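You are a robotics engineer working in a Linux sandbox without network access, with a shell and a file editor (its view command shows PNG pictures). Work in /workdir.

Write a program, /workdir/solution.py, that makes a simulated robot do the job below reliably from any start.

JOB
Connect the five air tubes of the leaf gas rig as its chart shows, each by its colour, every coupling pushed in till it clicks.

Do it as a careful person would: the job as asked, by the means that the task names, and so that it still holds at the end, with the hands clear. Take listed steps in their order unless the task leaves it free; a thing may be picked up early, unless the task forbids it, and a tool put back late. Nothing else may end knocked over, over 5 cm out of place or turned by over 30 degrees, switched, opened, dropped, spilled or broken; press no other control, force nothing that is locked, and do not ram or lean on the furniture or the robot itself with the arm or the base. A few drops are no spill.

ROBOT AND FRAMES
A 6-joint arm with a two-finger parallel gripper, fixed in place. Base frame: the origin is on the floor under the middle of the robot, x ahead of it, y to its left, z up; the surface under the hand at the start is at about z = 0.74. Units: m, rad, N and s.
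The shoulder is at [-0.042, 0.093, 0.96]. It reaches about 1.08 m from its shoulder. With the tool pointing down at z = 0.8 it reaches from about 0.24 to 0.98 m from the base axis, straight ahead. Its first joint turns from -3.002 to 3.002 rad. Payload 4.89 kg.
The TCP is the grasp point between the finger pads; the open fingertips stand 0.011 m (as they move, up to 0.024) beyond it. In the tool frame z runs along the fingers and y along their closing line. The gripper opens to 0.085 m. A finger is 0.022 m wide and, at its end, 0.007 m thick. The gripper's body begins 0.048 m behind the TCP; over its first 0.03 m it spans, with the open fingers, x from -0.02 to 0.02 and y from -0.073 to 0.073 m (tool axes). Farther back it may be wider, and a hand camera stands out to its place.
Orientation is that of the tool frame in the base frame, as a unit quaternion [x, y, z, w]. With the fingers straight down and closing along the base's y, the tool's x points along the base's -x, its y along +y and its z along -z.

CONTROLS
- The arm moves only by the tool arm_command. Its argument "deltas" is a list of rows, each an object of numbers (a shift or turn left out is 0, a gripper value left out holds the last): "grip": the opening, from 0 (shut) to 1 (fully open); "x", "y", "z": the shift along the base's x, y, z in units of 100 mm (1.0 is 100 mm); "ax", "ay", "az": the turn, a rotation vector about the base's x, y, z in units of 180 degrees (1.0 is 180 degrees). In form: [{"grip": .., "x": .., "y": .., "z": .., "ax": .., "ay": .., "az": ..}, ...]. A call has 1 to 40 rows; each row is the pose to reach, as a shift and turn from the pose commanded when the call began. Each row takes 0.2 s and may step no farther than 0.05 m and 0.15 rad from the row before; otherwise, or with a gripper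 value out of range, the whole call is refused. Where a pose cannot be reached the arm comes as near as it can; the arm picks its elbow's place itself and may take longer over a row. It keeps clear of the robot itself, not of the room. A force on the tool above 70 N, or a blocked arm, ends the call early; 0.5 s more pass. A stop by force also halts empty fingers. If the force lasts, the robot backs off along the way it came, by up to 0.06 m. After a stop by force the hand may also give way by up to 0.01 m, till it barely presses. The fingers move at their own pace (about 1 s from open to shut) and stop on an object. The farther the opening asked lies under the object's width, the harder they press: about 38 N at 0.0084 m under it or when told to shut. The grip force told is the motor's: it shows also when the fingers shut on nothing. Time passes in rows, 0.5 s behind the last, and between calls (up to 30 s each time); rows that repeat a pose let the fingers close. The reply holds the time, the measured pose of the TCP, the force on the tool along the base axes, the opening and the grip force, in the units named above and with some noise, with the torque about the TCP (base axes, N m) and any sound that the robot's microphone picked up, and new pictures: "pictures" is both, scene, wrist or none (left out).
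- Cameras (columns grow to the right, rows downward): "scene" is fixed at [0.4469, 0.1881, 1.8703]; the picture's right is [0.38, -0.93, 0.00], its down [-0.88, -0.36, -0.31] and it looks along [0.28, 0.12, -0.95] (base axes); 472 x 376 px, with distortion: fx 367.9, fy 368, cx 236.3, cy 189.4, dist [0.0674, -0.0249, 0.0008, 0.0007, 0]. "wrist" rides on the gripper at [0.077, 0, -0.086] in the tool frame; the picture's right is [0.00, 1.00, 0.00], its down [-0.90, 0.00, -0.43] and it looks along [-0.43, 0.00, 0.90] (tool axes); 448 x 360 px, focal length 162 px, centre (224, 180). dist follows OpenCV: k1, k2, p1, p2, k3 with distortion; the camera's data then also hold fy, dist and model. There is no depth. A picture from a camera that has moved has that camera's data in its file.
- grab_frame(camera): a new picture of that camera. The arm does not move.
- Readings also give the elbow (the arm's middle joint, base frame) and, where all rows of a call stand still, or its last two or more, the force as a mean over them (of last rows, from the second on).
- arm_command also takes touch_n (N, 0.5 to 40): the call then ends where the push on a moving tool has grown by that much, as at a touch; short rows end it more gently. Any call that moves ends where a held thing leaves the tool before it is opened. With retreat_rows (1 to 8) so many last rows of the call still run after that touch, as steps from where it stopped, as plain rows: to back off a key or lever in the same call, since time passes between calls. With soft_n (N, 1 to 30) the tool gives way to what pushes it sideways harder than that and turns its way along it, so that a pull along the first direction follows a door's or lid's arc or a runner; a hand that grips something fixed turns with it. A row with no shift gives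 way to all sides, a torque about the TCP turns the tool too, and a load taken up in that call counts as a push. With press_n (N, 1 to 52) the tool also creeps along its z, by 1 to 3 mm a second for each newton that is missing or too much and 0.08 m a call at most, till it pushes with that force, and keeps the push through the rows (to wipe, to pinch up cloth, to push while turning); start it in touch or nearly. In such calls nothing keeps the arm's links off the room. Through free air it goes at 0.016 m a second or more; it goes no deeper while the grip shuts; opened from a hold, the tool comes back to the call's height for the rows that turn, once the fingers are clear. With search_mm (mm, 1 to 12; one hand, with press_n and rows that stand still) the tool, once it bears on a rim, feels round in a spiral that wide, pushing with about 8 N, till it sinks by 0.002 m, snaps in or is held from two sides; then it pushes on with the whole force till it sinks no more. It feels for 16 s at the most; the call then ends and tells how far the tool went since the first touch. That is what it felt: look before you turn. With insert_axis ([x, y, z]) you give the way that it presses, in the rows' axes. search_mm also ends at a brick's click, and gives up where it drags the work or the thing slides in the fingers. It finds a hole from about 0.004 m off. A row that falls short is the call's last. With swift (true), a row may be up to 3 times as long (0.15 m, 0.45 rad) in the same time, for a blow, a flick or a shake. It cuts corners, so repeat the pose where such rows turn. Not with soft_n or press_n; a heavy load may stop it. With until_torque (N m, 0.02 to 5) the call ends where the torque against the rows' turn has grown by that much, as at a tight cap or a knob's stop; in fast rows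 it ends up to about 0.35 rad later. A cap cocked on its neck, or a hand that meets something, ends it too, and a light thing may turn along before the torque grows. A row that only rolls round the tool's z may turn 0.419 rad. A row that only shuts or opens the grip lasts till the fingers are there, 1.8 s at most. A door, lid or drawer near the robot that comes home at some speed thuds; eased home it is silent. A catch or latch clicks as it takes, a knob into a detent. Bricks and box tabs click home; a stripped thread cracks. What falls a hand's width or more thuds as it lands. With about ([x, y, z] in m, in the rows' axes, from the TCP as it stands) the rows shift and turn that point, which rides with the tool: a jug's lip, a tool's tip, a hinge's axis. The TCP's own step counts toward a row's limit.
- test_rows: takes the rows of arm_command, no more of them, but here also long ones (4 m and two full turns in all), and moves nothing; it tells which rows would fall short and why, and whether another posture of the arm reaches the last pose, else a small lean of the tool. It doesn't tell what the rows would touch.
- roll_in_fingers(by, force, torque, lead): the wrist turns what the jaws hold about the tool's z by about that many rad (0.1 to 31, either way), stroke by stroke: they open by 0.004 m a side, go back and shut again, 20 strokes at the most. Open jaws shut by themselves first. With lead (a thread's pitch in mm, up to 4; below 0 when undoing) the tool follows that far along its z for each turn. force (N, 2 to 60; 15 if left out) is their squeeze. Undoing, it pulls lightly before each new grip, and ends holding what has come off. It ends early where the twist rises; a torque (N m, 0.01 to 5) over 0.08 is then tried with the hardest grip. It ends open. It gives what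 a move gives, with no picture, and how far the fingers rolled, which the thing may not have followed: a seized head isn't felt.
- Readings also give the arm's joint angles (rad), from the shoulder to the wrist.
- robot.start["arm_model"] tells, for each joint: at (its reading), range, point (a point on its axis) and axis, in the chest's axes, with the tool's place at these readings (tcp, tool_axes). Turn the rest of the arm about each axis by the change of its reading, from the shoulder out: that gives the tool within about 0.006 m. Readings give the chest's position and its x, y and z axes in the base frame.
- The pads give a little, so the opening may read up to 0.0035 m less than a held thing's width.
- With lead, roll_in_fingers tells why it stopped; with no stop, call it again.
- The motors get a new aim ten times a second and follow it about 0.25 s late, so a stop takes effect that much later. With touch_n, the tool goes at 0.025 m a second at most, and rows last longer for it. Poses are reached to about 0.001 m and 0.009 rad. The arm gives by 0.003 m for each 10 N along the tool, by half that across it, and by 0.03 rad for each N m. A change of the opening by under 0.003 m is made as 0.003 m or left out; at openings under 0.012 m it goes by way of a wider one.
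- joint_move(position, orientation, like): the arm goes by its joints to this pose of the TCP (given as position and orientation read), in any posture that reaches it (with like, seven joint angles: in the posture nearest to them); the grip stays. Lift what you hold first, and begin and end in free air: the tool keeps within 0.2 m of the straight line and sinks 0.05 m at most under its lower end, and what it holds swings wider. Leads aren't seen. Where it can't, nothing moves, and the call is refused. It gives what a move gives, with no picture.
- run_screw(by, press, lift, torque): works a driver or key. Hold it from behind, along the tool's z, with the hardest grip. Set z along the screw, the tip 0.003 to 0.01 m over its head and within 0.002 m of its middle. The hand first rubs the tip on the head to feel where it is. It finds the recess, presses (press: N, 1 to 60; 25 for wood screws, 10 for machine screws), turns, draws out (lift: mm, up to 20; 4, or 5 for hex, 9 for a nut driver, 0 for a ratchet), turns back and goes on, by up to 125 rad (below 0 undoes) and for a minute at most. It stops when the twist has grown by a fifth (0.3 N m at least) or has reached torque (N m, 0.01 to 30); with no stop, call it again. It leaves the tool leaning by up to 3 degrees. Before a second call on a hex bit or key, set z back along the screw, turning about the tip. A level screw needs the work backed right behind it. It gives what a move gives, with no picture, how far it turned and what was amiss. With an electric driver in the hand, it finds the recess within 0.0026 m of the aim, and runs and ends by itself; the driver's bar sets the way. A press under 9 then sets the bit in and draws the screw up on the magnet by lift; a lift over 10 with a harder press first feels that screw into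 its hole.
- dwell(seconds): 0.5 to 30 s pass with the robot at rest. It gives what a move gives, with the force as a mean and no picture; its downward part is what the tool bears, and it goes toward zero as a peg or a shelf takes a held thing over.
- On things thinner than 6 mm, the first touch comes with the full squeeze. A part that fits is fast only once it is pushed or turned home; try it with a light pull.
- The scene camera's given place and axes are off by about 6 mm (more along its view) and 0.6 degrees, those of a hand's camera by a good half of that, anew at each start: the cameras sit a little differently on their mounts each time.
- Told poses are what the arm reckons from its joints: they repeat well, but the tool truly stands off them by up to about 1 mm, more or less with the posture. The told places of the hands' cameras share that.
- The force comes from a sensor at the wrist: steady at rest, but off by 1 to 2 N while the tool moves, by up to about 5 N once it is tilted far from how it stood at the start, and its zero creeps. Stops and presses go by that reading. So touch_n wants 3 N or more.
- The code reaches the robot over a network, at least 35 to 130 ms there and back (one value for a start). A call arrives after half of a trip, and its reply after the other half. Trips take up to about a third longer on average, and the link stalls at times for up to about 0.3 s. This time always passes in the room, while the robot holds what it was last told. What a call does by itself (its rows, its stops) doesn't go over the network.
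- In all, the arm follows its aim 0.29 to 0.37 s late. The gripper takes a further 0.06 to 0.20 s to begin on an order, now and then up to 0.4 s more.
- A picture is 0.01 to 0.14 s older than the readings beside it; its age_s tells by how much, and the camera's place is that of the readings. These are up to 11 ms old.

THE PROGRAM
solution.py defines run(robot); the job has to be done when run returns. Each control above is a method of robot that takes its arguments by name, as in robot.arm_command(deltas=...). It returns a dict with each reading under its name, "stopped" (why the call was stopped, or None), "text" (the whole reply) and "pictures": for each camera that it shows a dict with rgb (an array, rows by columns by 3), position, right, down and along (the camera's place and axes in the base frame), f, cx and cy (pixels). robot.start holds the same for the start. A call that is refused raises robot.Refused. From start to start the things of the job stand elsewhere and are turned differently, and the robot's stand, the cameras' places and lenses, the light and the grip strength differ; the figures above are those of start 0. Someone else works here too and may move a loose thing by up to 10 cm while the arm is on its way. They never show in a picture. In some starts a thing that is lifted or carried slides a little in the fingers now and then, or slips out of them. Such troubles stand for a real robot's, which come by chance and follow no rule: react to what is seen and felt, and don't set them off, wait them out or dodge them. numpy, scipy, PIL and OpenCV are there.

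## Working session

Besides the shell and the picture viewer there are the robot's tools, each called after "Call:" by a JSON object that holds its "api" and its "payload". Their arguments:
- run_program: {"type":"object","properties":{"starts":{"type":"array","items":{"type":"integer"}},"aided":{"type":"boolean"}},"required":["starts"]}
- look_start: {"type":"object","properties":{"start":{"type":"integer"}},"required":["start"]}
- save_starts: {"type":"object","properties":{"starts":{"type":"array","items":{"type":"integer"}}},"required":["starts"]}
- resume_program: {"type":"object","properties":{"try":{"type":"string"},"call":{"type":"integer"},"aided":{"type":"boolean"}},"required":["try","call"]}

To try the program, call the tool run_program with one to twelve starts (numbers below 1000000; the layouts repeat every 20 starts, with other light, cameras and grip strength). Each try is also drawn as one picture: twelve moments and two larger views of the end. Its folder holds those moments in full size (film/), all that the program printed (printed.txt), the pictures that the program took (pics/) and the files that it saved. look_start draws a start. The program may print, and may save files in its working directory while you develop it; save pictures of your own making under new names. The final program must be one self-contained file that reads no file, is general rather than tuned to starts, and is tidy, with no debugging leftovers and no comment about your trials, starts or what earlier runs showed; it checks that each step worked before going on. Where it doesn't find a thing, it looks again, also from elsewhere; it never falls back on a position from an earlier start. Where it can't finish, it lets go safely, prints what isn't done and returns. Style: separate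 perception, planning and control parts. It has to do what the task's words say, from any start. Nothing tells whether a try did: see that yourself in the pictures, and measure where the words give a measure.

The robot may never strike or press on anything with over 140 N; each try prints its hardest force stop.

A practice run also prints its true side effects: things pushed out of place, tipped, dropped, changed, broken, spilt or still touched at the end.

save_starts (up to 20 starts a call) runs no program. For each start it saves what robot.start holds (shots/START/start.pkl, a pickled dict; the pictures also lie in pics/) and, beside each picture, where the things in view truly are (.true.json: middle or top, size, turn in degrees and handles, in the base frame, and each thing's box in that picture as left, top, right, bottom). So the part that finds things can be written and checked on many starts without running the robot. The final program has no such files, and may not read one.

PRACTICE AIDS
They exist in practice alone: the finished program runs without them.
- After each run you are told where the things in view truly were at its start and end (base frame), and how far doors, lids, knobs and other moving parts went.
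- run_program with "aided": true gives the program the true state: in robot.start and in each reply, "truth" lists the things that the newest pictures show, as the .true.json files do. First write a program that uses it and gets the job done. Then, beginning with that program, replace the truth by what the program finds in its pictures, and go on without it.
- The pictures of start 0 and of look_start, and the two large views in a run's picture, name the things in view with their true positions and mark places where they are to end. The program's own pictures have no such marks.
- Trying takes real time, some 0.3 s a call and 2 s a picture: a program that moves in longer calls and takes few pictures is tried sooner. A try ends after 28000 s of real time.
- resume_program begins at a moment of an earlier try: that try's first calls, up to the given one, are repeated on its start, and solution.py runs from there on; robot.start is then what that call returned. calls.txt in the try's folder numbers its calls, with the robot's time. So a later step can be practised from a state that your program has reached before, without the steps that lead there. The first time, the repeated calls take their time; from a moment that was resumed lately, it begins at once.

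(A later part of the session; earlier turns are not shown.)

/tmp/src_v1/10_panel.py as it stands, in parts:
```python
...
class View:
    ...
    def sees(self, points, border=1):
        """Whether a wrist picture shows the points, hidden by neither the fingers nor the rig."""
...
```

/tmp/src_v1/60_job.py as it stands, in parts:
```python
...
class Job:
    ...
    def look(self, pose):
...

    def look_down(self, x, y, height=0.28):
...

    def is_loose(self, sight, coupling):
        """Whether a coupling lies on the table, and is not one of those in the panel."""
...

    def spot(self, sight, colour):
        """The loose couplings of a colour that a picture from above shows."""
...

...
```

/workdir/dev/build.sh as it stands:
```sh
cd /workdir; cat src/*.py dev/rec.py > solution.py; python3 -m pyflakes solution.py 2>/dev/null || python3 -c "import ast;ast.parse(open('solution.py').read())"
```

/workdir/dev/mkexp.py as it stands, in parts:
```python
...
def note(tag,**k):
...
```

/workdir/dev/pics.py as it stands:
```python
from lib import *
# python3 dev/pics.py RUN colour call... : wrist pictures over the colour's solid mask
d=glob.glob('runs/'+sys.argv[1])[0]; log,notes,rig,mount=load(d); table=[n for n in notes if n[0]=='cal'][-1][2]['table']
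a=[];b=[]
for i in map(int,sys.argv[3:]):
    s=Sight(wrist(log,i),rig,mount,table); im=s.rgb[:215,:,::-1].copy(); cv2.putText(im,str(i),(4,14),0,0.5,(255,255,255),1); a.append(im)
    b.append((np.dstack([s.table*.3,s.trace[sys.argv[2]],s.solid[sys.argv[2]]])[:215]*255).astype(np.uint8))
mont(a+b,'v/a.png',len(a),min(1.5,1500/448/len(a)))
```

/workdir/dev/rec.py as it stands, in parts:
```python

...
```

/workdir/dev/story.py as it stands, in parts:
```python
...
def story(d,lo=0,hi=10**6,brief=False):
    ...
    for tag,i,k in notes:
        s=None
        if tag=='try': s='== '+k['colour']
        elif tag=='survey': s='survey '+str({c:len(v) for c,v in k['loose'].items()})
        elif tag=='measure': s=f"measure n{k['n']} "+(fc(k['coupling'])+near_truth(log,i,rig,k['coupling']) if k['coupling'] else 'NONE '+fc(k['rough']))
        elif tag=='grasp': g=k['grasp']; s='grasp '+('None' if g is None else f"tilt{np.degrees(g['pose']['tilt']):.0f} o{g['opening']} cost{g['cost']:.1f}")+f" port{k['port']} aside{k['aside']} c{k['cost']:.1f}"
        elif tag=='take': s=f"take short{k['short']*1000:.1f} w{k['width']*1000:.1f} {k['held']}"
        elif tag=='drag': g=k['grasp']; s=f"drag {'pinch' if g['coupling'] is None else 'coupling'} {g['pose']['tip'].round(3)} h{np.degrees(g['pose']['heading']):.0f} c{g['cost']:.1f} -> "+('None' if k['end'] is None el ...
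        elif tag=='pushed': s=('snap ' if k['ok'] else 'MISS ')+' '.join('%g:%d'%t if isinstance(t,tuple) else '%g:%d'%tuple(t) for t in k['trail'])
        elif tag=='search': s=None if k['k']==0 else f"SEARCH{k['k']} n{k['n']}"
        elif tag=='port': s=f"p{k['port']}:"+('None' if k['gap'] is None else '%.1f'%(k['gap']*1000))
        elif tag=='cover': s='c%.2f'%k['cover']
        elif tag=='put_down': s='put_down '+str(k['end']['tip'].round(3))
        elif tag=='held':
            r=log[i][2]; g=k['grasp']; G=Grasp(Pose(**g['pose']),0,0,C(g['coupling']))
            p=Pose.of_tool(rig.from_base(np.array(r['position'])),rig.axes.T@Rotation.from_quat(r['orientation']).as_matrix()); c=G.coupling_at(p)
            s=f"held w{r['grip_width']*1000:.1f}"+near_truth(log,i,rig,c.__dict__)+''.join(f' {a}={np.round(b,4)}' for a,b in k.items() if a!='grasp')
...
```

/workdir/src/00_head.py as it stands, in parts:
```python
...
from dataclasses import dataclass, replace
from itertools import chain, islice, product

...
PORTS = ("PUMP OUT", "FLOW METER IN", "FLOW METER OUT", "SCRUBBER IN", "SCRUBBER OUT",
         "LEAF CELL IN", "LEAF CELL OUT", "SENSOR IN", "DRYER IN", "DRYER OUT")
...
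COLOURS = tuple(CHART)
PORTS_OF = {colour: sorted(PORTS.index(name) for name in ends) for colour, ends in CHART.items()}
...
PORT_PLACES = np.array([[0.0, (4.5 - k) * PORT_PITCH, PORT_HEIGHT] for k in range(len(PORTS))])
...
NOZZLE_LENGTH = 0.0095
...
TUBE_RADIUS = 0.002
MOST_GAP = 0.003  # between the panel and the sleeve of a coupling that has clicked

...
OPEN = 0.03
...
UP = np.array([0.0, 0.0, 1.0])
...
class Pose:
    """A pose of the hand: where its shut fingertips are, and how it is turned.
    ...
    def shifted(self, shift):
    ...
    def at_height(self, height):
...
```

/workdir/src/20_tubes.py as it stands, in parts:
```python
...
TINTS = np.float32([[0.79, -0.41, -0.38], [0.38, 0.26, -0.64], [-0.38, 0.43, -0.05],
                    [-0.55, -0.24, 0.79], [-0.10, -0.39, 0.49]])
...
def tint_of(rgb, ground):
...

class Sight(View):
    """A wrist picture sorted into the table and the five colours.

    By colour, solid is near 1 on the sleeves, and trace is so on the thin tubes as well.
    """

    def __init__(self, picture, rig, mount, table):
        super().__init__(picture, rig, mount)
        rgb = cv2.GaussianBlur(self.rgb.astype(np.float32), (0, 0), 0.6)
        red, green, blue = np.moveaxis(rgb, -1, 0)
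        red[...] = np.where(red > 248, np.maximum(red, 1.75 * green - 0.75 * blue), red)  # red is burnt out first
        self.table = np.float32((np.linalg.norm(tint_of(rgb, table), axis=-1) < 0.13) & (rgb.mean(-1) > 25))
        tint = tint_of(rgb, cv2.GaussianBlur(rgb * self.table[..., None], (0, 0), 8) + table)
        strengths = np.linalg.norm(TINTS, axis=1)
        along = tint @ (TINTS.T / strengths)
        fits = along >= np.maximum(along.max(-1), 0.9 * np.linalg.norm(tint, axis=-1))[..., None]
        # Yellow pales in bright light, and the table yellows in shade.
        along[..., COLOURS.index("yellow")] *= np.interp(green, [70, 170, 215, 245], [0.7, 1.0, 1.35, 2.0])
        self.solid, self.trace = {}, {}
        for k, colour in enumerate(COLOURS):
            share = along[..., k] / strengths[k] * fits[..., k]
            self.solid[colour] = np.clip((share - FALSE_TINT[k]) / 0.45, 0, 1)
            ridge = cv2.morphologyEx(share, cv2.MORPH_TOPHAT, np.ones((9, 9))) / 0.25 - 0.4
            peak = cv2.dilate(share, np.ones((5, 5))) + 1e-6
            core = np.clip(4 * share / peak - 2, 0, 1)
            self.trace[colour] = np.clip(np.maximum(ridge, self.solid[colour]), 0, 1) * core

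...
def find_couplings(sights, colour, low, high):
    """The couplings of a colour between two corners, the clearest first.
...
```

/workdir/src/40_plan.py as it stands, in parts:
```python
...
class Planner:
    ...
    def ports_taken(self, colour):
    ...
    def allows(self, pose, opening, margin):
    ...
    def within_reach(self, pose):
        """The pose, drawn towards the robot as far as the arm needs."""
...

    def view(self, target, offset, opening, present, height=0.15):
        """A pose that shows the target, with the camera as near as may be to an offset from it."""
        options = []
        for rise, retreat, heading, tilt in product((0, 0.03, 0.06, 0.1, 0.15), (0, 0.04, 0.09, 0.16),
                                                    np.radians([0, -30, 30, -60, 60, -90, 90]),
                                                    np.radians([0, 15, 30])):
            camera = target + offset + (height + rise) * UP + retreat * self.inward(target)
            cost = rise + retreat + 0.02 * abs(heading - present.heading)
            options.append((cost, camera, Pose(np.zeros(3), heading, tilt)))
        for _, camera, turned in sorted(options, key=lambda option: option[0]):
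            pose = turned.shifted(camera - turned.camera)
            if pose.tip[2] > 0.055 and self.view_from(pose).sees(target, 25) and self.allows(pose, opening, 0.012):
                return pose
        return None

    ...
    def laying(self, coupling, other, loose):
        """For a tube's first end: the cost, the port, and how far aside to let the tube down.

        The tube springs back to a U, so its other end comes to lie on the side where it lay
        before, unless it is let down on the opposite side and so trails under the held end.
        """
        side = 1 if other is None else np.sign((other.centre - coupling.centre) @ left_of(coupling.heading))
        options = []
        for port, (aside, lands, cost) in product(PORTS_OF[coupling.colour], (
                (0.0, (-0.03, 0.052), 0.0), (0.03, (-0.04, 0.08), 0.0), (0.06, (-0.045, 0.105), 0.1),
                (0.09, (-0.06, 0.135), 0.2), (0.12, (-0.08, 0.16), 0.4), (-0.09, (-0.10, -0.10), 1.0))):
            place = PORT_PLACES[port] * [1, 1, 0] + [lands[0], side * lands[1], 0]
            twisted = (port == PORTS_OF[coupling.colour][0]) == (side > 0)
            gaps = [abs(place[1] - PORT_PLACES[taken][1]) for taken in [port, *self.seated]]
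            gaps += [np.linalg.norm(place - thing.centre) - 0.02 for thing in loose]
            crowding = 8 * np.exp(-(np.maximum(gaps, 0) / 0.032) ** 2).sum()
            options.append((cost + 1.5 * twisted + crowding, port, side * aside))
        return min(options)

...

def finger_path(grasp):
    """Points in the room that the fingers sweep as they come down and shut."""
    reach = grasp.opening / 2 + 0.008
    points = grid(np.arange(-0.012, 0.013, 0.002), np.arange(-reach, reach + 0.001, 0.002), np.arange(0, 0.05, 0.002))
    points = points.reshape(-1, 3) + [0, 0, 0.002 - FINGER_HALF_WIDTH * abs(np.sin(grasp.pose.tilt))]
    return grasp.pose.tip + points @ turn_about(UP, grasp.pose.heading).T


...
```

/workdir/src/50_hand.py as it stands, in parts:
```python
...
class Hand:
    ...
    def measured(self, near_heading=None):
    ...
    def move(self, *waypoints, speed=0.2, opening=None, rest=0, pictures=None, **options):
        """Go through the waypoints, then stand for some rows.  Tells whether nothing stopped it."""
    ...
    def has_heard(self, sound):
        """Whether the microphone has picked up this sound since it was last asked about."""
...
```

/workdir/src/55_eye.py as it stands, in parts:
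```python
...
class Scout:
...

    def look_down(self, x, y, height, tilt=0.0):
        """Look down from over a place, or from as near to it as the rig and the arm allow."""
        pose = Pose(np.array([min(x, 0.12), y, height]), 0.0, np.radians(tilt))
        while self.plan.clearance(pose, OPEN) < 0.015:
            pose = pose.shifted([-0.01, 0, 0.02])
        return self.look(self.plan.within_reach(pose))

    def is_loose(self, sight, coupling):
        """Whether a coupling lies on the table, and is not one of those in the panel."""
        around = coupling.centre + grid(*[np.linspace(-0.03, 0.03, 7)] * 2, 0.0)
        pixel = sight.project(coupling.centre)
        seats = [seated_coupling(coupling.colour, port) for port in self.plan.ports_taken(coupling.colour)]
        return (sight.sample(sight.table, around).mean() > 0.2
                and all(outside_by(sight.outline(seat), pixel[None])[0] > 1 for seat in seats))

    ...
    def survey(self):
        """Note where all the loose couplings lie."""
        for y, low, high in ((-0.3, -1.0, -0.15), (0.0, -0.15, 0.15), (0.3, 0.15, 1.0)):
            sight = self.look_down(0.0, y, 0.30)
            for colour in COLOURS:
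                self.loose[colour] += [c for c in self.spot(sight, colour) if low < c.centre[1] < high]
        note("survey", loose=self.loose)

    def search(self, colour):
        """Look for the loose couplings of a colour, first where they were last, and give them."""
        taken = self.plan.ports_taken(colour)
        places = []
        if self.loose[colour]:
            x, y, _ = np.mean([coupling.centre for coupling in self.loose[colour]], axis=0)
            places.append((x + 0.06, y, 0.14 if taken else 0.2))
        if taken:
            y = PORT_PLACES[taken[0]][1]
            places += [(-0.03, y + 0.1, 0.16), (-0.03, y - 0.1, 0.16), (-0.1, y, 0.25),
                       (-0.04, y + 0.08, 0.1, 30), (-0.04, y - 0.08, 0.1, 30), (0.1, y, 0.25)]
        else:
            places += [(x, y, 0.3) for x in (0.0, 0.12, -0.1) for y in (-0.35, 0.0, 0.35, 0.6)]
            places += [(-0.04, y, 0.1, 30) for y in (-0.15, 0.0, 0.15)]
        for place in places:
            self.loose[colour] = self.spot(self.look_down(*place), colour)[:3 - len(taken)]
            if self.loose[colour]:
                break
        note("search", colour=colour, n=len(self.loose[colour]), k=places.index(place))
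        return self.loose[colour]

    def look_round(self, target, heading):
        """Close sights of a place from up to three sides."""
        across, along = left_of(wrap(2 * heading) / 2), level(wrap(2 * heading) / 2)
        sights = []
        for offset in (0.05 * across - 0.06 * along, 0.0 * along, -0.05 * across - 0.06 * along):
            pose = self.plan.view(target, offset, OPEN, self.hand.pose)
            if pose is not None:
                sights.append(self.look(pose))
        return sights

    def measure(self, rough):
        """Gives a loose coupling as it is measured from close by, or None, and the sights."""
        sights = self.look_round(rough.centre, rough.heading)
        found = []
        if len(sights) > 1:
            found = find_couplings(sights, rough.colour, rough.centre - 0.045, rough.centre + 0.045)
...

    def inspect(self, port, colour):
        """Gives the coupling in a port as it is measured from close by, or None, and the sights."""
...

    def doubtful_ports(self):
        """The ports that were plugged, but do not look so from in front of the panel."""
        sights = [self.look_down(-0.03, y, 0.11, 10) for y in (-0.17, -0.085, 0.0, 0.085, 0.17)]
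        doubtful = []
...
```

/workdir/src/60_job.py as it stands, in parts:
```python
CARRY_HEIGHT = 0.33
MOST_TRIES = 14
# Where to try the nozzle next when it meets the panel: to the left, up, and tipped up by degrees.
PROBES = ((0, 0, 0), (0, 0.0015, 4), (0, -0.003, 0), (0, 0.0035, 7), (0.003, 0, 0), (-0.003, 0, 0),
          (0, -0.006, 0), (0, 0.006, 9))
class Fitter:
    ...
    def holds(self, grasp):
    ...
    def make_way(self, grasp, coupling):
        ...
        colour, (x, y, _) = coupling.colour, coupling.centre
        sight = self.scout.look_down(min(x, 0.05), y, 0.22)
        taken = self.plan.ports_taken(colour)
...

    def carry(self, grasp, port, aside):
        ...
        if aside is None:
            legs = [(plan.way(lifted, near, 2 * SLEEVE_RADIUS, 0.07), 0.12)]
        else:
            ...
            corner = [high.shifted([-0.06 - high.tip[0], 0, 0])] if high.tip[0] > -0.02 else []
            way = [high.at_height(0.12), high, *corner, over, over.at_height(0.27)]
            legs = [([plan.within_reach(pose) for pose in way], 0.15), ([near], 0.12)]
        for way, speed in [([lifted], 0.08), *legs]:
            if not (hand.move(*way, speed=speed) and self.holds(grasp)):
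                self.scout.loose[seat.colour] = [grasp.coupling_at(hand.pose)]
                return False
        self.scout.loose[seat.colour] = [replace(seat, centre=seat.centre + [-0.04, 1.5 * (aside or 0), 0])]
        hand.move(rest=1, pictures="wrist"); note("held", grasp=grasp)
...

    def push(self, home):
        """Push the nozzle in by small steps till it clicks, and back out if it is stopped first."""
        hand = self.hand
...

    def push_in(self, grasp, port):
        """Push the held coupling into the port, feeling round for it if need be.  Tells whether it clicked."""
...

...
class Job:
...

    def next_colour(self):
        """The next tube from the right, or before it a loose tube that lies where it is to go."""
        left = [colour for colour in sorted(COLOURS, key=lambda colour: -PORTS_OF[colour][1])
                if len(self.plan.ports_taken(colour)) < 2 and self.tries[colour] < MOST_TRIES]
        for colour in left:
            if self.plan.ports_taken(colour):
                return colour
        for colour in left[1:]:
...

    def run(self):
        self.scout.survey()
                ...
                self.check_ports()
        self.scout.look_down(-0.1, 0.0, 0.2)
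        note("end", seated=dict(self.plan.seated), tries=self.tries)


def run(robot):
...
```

View /workdir/v/a.png

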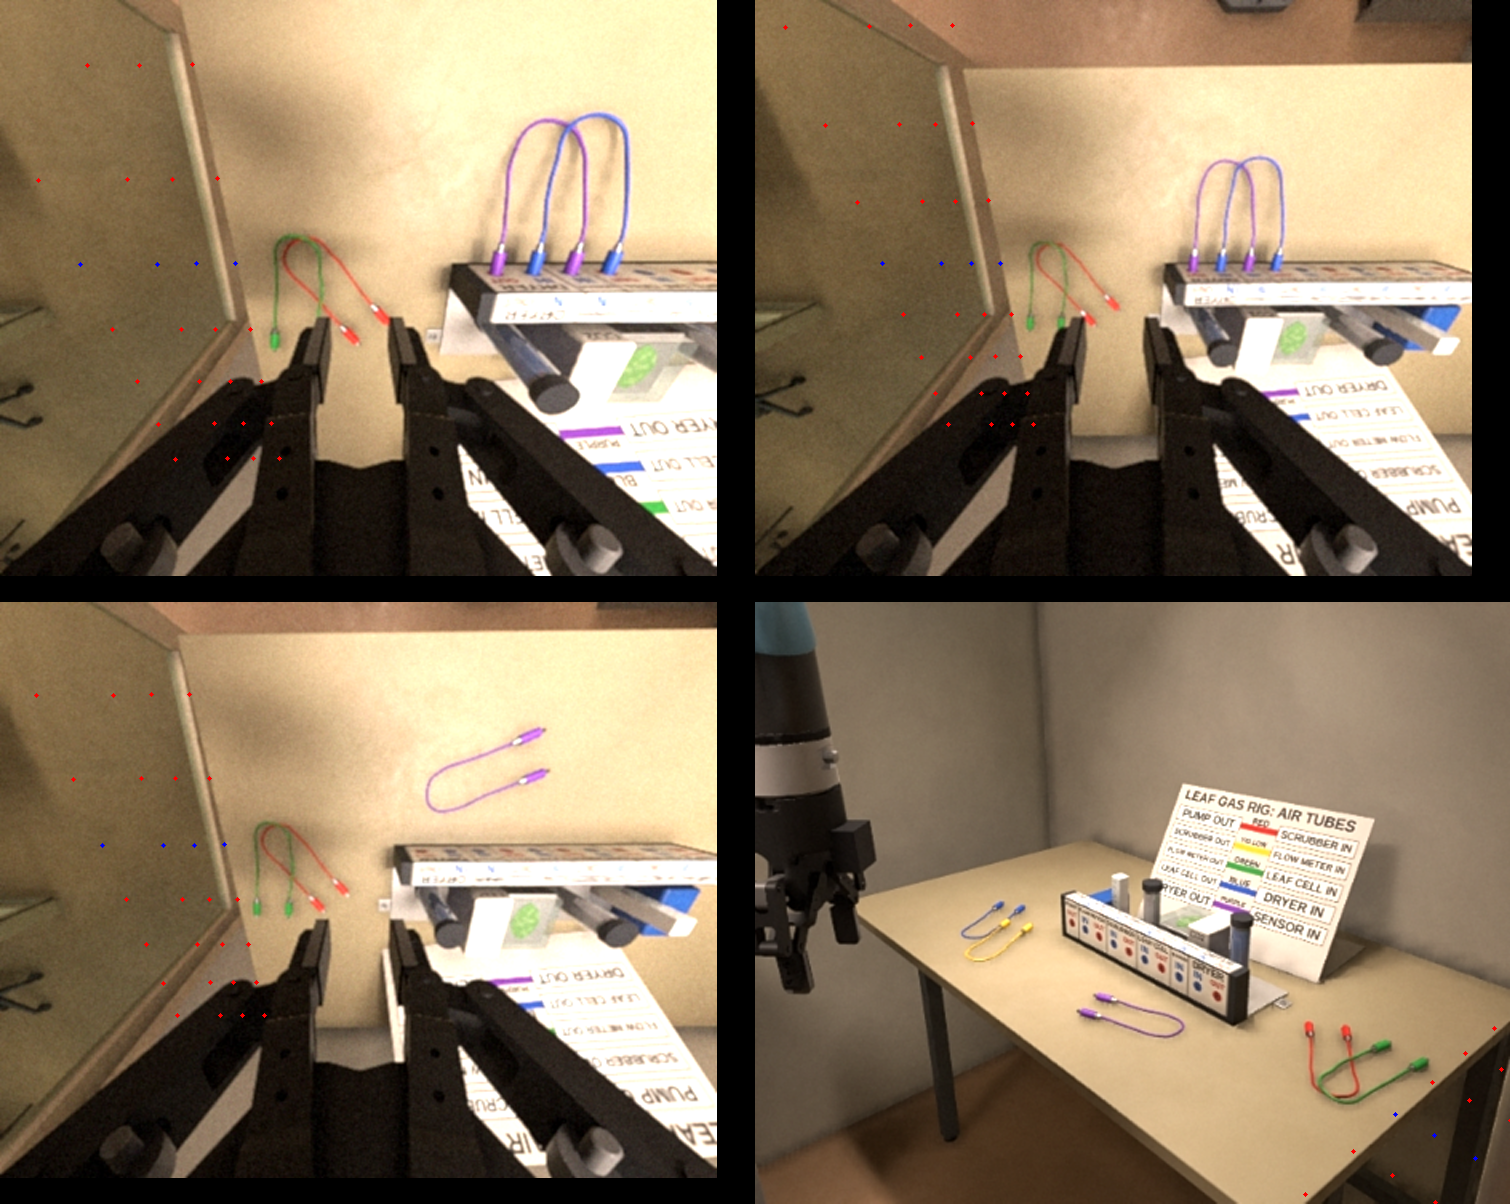

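```bash
cd /workdir && python3 - <<'E'
def edit(p,*pairs):
    s=open(p).read()
    for a,b in pairs:
        if isinstance(a,tuple):
            i=s.index(a[0]); j=s.index(a[1],i); s=s[:i]+b+s[j:]
        else:
            assert a in s,a
            s=s.replace(a,b)
    open(p,'w').write(s)
open('dev/ed.py','w').write('''def edit(p,*pairs):
    s=open(p).read()
    for a,b in pairs:
        if isinstance(a,tuple):
            i=s.index(a[0]); j=s.index(a[1],i); s=s[:i]+b+s[j:]
        else:
            assert a in s,a
            s=s.replace(a,b)
    open(p,'w').write(s)
''')
edit('src/00_head.py',("MOST_GAP = 0.003","MOST_GAP = 0.002"))
edit('src/20_tubes.py',
(("        red, green, blue = np.moveaxis(rgb, -1, 0)","            self.solid[colour] = np.clip"),'''        red, green, blue = np.moveaxis(rgb, -1, 0)
        paled = paled_yellow(rgb, table)
        red[...] = np.where(red > 248, np.maximum(red, 1.75 * green - 0.75 * blue), red)  # red is burnt out first
        self.table = np.float32((np.linalg.norm(tint_of(rgb, table), axis=-1) < 0.13) & (rgb.mean(-1) > 25)
                                & (paled < 0.2))
        tint = tint_of(rgb, cv2.GaussianBlur(rgb * self.table[..., None], (0, 0), 8) + table)
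        strengths = np.linalg.norm(TINTS, axis=1)
        along = tint @ (TINTS.T / strengths)
        fits = along >= np.maximum(along.max(-1), 0.9 * np.linalg.norm(tint, axis=-1))[..., None]
        self.solid, self.trace = {}, {}
        for k, colour in enumerate(COLOURS):
            share = along[..., k] / strengths[k] * fits[..., k]
            if colour == "yellow":  # it pales in bright light, and the table yellows in shade
                share = np.maximum(share * np.interp(green, [70, 170, 215, 245], [0.7, 1.0, 1.35, 2.0]), paled)
                share = share.astype(np.float32)
'''),
('''class Sight(View):''','''def paled_yellow(rgb, table):
    """Near 1 where a bright yellow shows as lemon, with its red no stronger than its green."""
    def lemon(red, green, blue):
        return (green - blue - 1.5 * np.abs(red - green)) / (green + 4)

    excess = lemon(*np.moveaxis(rgb, -1, 0)) - max(lemon(*(200 * table)), 0)
    return np.clip((excess - 0.08) / 0.2, 0, 1) * np.clip((rgb[..., 1] - 180) / 30, 0, 1)


class Sight(View):'''))
edit('src/40_plan.py',
(("    def view(self, target","        options = []"),'''    def view(self, target, offset, present_heading=0.0, border=25):
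        """A pose that shows the target inside a border, with the camera as near as may be to an offset from it."""
'''),
("target + offset + (height + rise) * UP","target + offset + rise * UP"),
("present.heading","present_heading"),
(".sees(target, 25) and self.allows(pose, opening, 0.012)",".sees(target, border) and self.allows(pose, OPEN, 0.012)"),
(("                (0.0, (-0.03, 0.052), 0.0)","            place = PORT"),'''                (0.0, (-0.05, 0.07), 0.0), (0.03, (-0.07, 0.095), 0.0), (0.06, (-0.08, 0.12), 0.1),
                (0.09, (-0.085, 0.14), 0.2), (0.12, (-0.10, 0.165), 0.4), (-0.09, (-0.125, -0.08), 2.5))):
'''),
("cost + 1.5 * twisted","cost + 4 * twisted"))
edit('src/55_eye.py',
(("    def look_down(","    def is_loose("),'''    def look_at(self, x, y, height, behind=0.0):
        """Look at a place on the table from above, or from as near to that as the rig and the arm allow."""
        target = np.array([x, y, 0.0])
        pose = self.plan.view(target, np.array([-behind, 0.0, height]), border=50)
        return self.look(pose or self.plan.within_reach(Pose(target + [-0.05, 0, 0.28], 0.0, np.radians(25))))

'''),
(("        for y, low, high in ((-0.3","            for colour in COLOURS:"),'''        for x, y, low, high in ((0.02, -0.34, -1.0, -0.15), (-0.08, 0.0, -0.15, 0.15), (0.0, 0.33, 0.15, 1.0)):
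            sight = self.look_at(x, y, 0.40)
'''),
(("            places.append((x + 0.06","            if self.loose[colour]:\n                break"),'''            places.append((x, y, 0.25 if taken else 0.31))
        if taken:
            y = PORT_PLACES[taken[0]][1]
            places += [(-0.1, y + 0.1, 0.27), (-0.1, y - 0.1, 0.27), (-0.17, y, 0.35),
                       (-0.05, y + 0.08, 0.16, 0.12), (-0.05, y - 0.08, 0.16, 0.12), (0.05, y, 0.35)]
        else:
            places += [(x, y, 0.38) for x in (-0.08, 0.1, -0.18) for y in (-0.35, 0.0, 0.35, 0.55)]
            places += [(-0.05, y, 0.16, 0.12) for y in (-0.15, 0.0, 0.15)]
        for place in places:
            self.loose[colour] = self.spot(self.look_at(*place), colour)[:3 - len(taken)]
'''),
("self.plan.view(target, offset, OPEN, self.hand.pose)","self.plan.view(target, offset + 0.15 * UP, self.hand.pose.heading)"),
(("        sights = self.look_round(rough.centre, rough.heading)","    def inspect("),'''        for swing in (0.0, 0.8):
            sights = self.look_round(rough.centre, rough.heading + swing)
            for some in filter(lambda some: len(some) > 1, [sights, *combinations(sights, 2)]):
                found = find_couplings(some, rough.colour, rough.centre - 0.045, rough.centre + 0.045)
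                found = [coupling for coupling in found if self.is_loose(some[0], coupling)]
                if found:
                    coupling = min(found, key=lambda c: np.linalg.norm(c.centre - rough.centre))
                    note("measure", rough=rough, coupling=coupling, n=len(some) + 10 * (swing > 0))
                    return coupling, sights
        note("measure", rough=rough, coupling=None, n=len(sights))
        return None, sights

'''),
("self.look_down(-0.03, y, 0.11, 10)","self.look_at(-0.03, y, 0.2, 0.07)"))
edit('src/00_head.py',("import chain, islice","import chain, combinations, islice"))
edit('src/60_job.py',
("self.scout.look_down(min(x, 0.05), y, 0.22)","self.scout.look_at(x - 0.04, y, 0.32)"),
('''            way = [high.at_height(0.12), high, *corner, over, over.at_height(0.27)]
            legs = [([plan.within_reach(pose) for pose in way], 0.15), ([near], 0.12)]
        for way, speed in [([lifted], 0.08), *legs]:
            if not (hand.move(*way, speed=speed) and self.holds(grasp)):''','''            way = [plan.within_reach(pose) for pose in (high.at_height(0.12), high, *corner, over, over.at_height(0.27))]
            legs = [(way[:-1], 0.15, 8), (way[-1:], 0.08, 0), ([near], 0.12, 0)]
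        for way, speed, rest in [([lifted], 0.08, 0), *legs]:
            if not (hand.move(*way, speed=speed, rest=rest) and self.holds(grasp)):'''),
("0.07), 0.12)]","0.07), 0.12, 0)]"),
("[-0.04, 1.5 * (aside or 0), 0]","[-0.07, 1.5 * (aside or 0), 0]"),
(('        """Push the nozzle in by small','    def push_in('),'''        """Push the nozzle in by small steps, giving way to side forces, till it clicks; back out if it sticks."""
        hand = self.hand
        outside = home.shifted([-NOZZLE_LENGTH - 0.005, 0, 0])
        hand.move(outside, speed=0.03, rest=4)
        hand.has_heard("snap")
        free, give = hand.force, np.zeros(3)
        trail = []
        for aim in np.r_[-8, -6, -4, -2, 0, 2, np.arange(3.5, 12, 1.5)] / 1000:
            moved = hand.move(home.shifted(give + [aim, 0, 0]), speed=0.015, rest=4)
            force = hand.force - free
            trail.append((round((hand.measured().tip[0] - home.tip[0]) * 1000, 1), round(-force[0])))
            if hand.has_heard("snap"):
                note("pushed", ok=True, trail=trail, give=give)
                return True
            if not moved or -force[0] > np.interp(aim, [-0.008, 0.002], [9, 26]):
                break
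            give = np.clip(give + force * SIDE_GIVE, -0.006, 0.006)
        note("pushed", ok=False, trail=trail, give=give)
        hand.move(outside.shifted(give), speed=0.03)
        return False

'''),
("MOST_TRIES = 14\n","MOST_TRIES = 14\nSIDE_GIVE = np.array([0.0, 0.00015, 0.0003])  # m for each N across a push\n"),
(("    def next_colour(","    def run(self)"),'''    def next_colour(self):
        """The tube to work on, or None when there is nothing more to try."""
        left = [colour for colour in COLOURS
                if len(self.plan.ports_taken(colour)) < 2 and self.tries[colour] < MOST_TRIES]
        return self.plan.next_tube(left, self.scout.loose) if left else None

'''),
("self.scout.look_down(-0.1, 0.0, 0.2)","self.scout.look_at(-0.1, 0.0, 0.32)"))
edit('src/40_plan.py',
('''

def finger_path''','''
    def next_tube(self, colours, loose):
        """Which of these tubes to do next.

        A tube that is begun is finished.  Then comes one with a plugged port beside its own, before it
        is hemmed in from both sides; else the rightmost.  A loose tube in that one's way goes before it.
        """
        def rank(colour):
            left, right = PORTS_OF[colour]
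            hemmed = 0 < left and right < len(PORTS) - 1 and (left - 1 in self.seated or right + 1 in self.seated)
            return not self.ports_taken(colour), not hemmed, -right

        first, *others = sorted(colours, key=rank)
        high, low = PORT_PLACES[PORTS_OF[first], 1]
        in_the_way = [colour for colour in others
                      if any(low - 0.05 < c.centre[1] < high + 0.03 and c.centre[0] < 0 for c in loose[colour])]
        return in_the_way[0] if in_the_way and not self.ports_taken(first) else first


def finger_path'''))
edit('dev/story.py',("for t in k['trail'])","for t in k['trail'])+' g'+str((k['give'][1:]*1000).round(1) if 'give' in k else '')"))
E
sh dev/build.sh; python3 /tmp/y.py | head -12; python3 dev/pics.py 010_start15 yellow 150 157 160
```

```text
red 260 solid pct [0.64 0.78 0.93 1.  ]
green 235 solid pct [0.91 0.99 1.   1.  ]
purple 188 solid pct [0.8 1.  1.  1. ]
blue 131 solid pct [0.67 0.83 0.94 1.  ]
yellow 276 solid pct [0.78 0.85 0.94 1.  ]
[126.  96.  37.] [1.17 1.02 0.81] [ 0.3   0.13 -0.43] cos 0.99 [  0.6   10.    12.   247.     0.15]
[172. 135.  53.] [1.16 1.03 0.81] [ 0.28  0.14 -0.42] cos 1.00 [  0.69  10.     6.   243.     0.15]
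[203. 159.  64.] [1.2  1.03 0.77] [ 0.24  0.14 -0.38] cos 1.00 [  0.74  10.     2.   152.     0.15]
[202. 157.  63.] [1.19 1.02 0.79] [ 0.26  0.14 -0.39] cos 1.00 [  0.79   9.     3.   233.     0.15]
[152. 112.  38.] [1.19 1.02 0.79] [ 0.32  0.15 -0.48] cos 1.00 [  0.8    9.     3.   154.     0.41]
[221. 196.  84.] [1.23 1.02 0.75] [ 0.12  0.18 -0.3 ] cos 0.97 [  0.83  10.    15.   128.     0.27]
[116.  84.  22.] [1.2  1.03 0.77] [ 0.38  0.18 -0.56] cos 0.99 [  0.84  10.     2.   173.     0.24]
```

View /workdir/v/a.png

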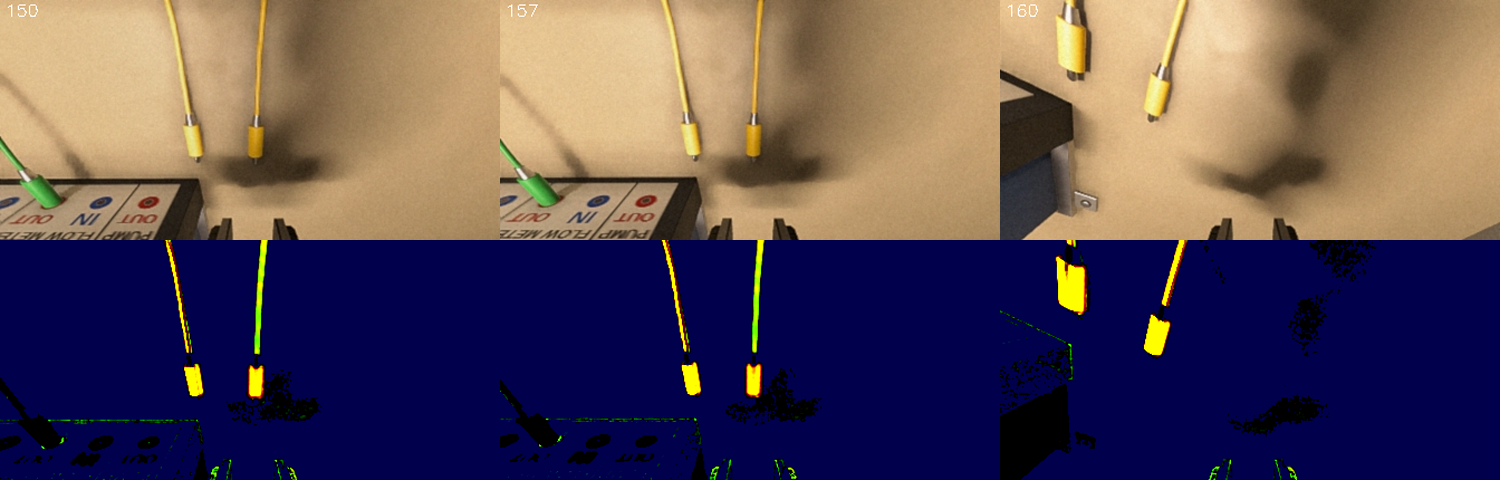

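```bash
cd /workdir && python3 - <<'E'
import sys; sys.path.insert(0,'dev')
from ed import edit
edit('src/40_plan.py',("not hemmed, -right","not hemmed, left if hemmed else -right"))
E
sh dev/build.sh; cp solution.py /tmp/sol_013.py
```

```text
(no output)
```

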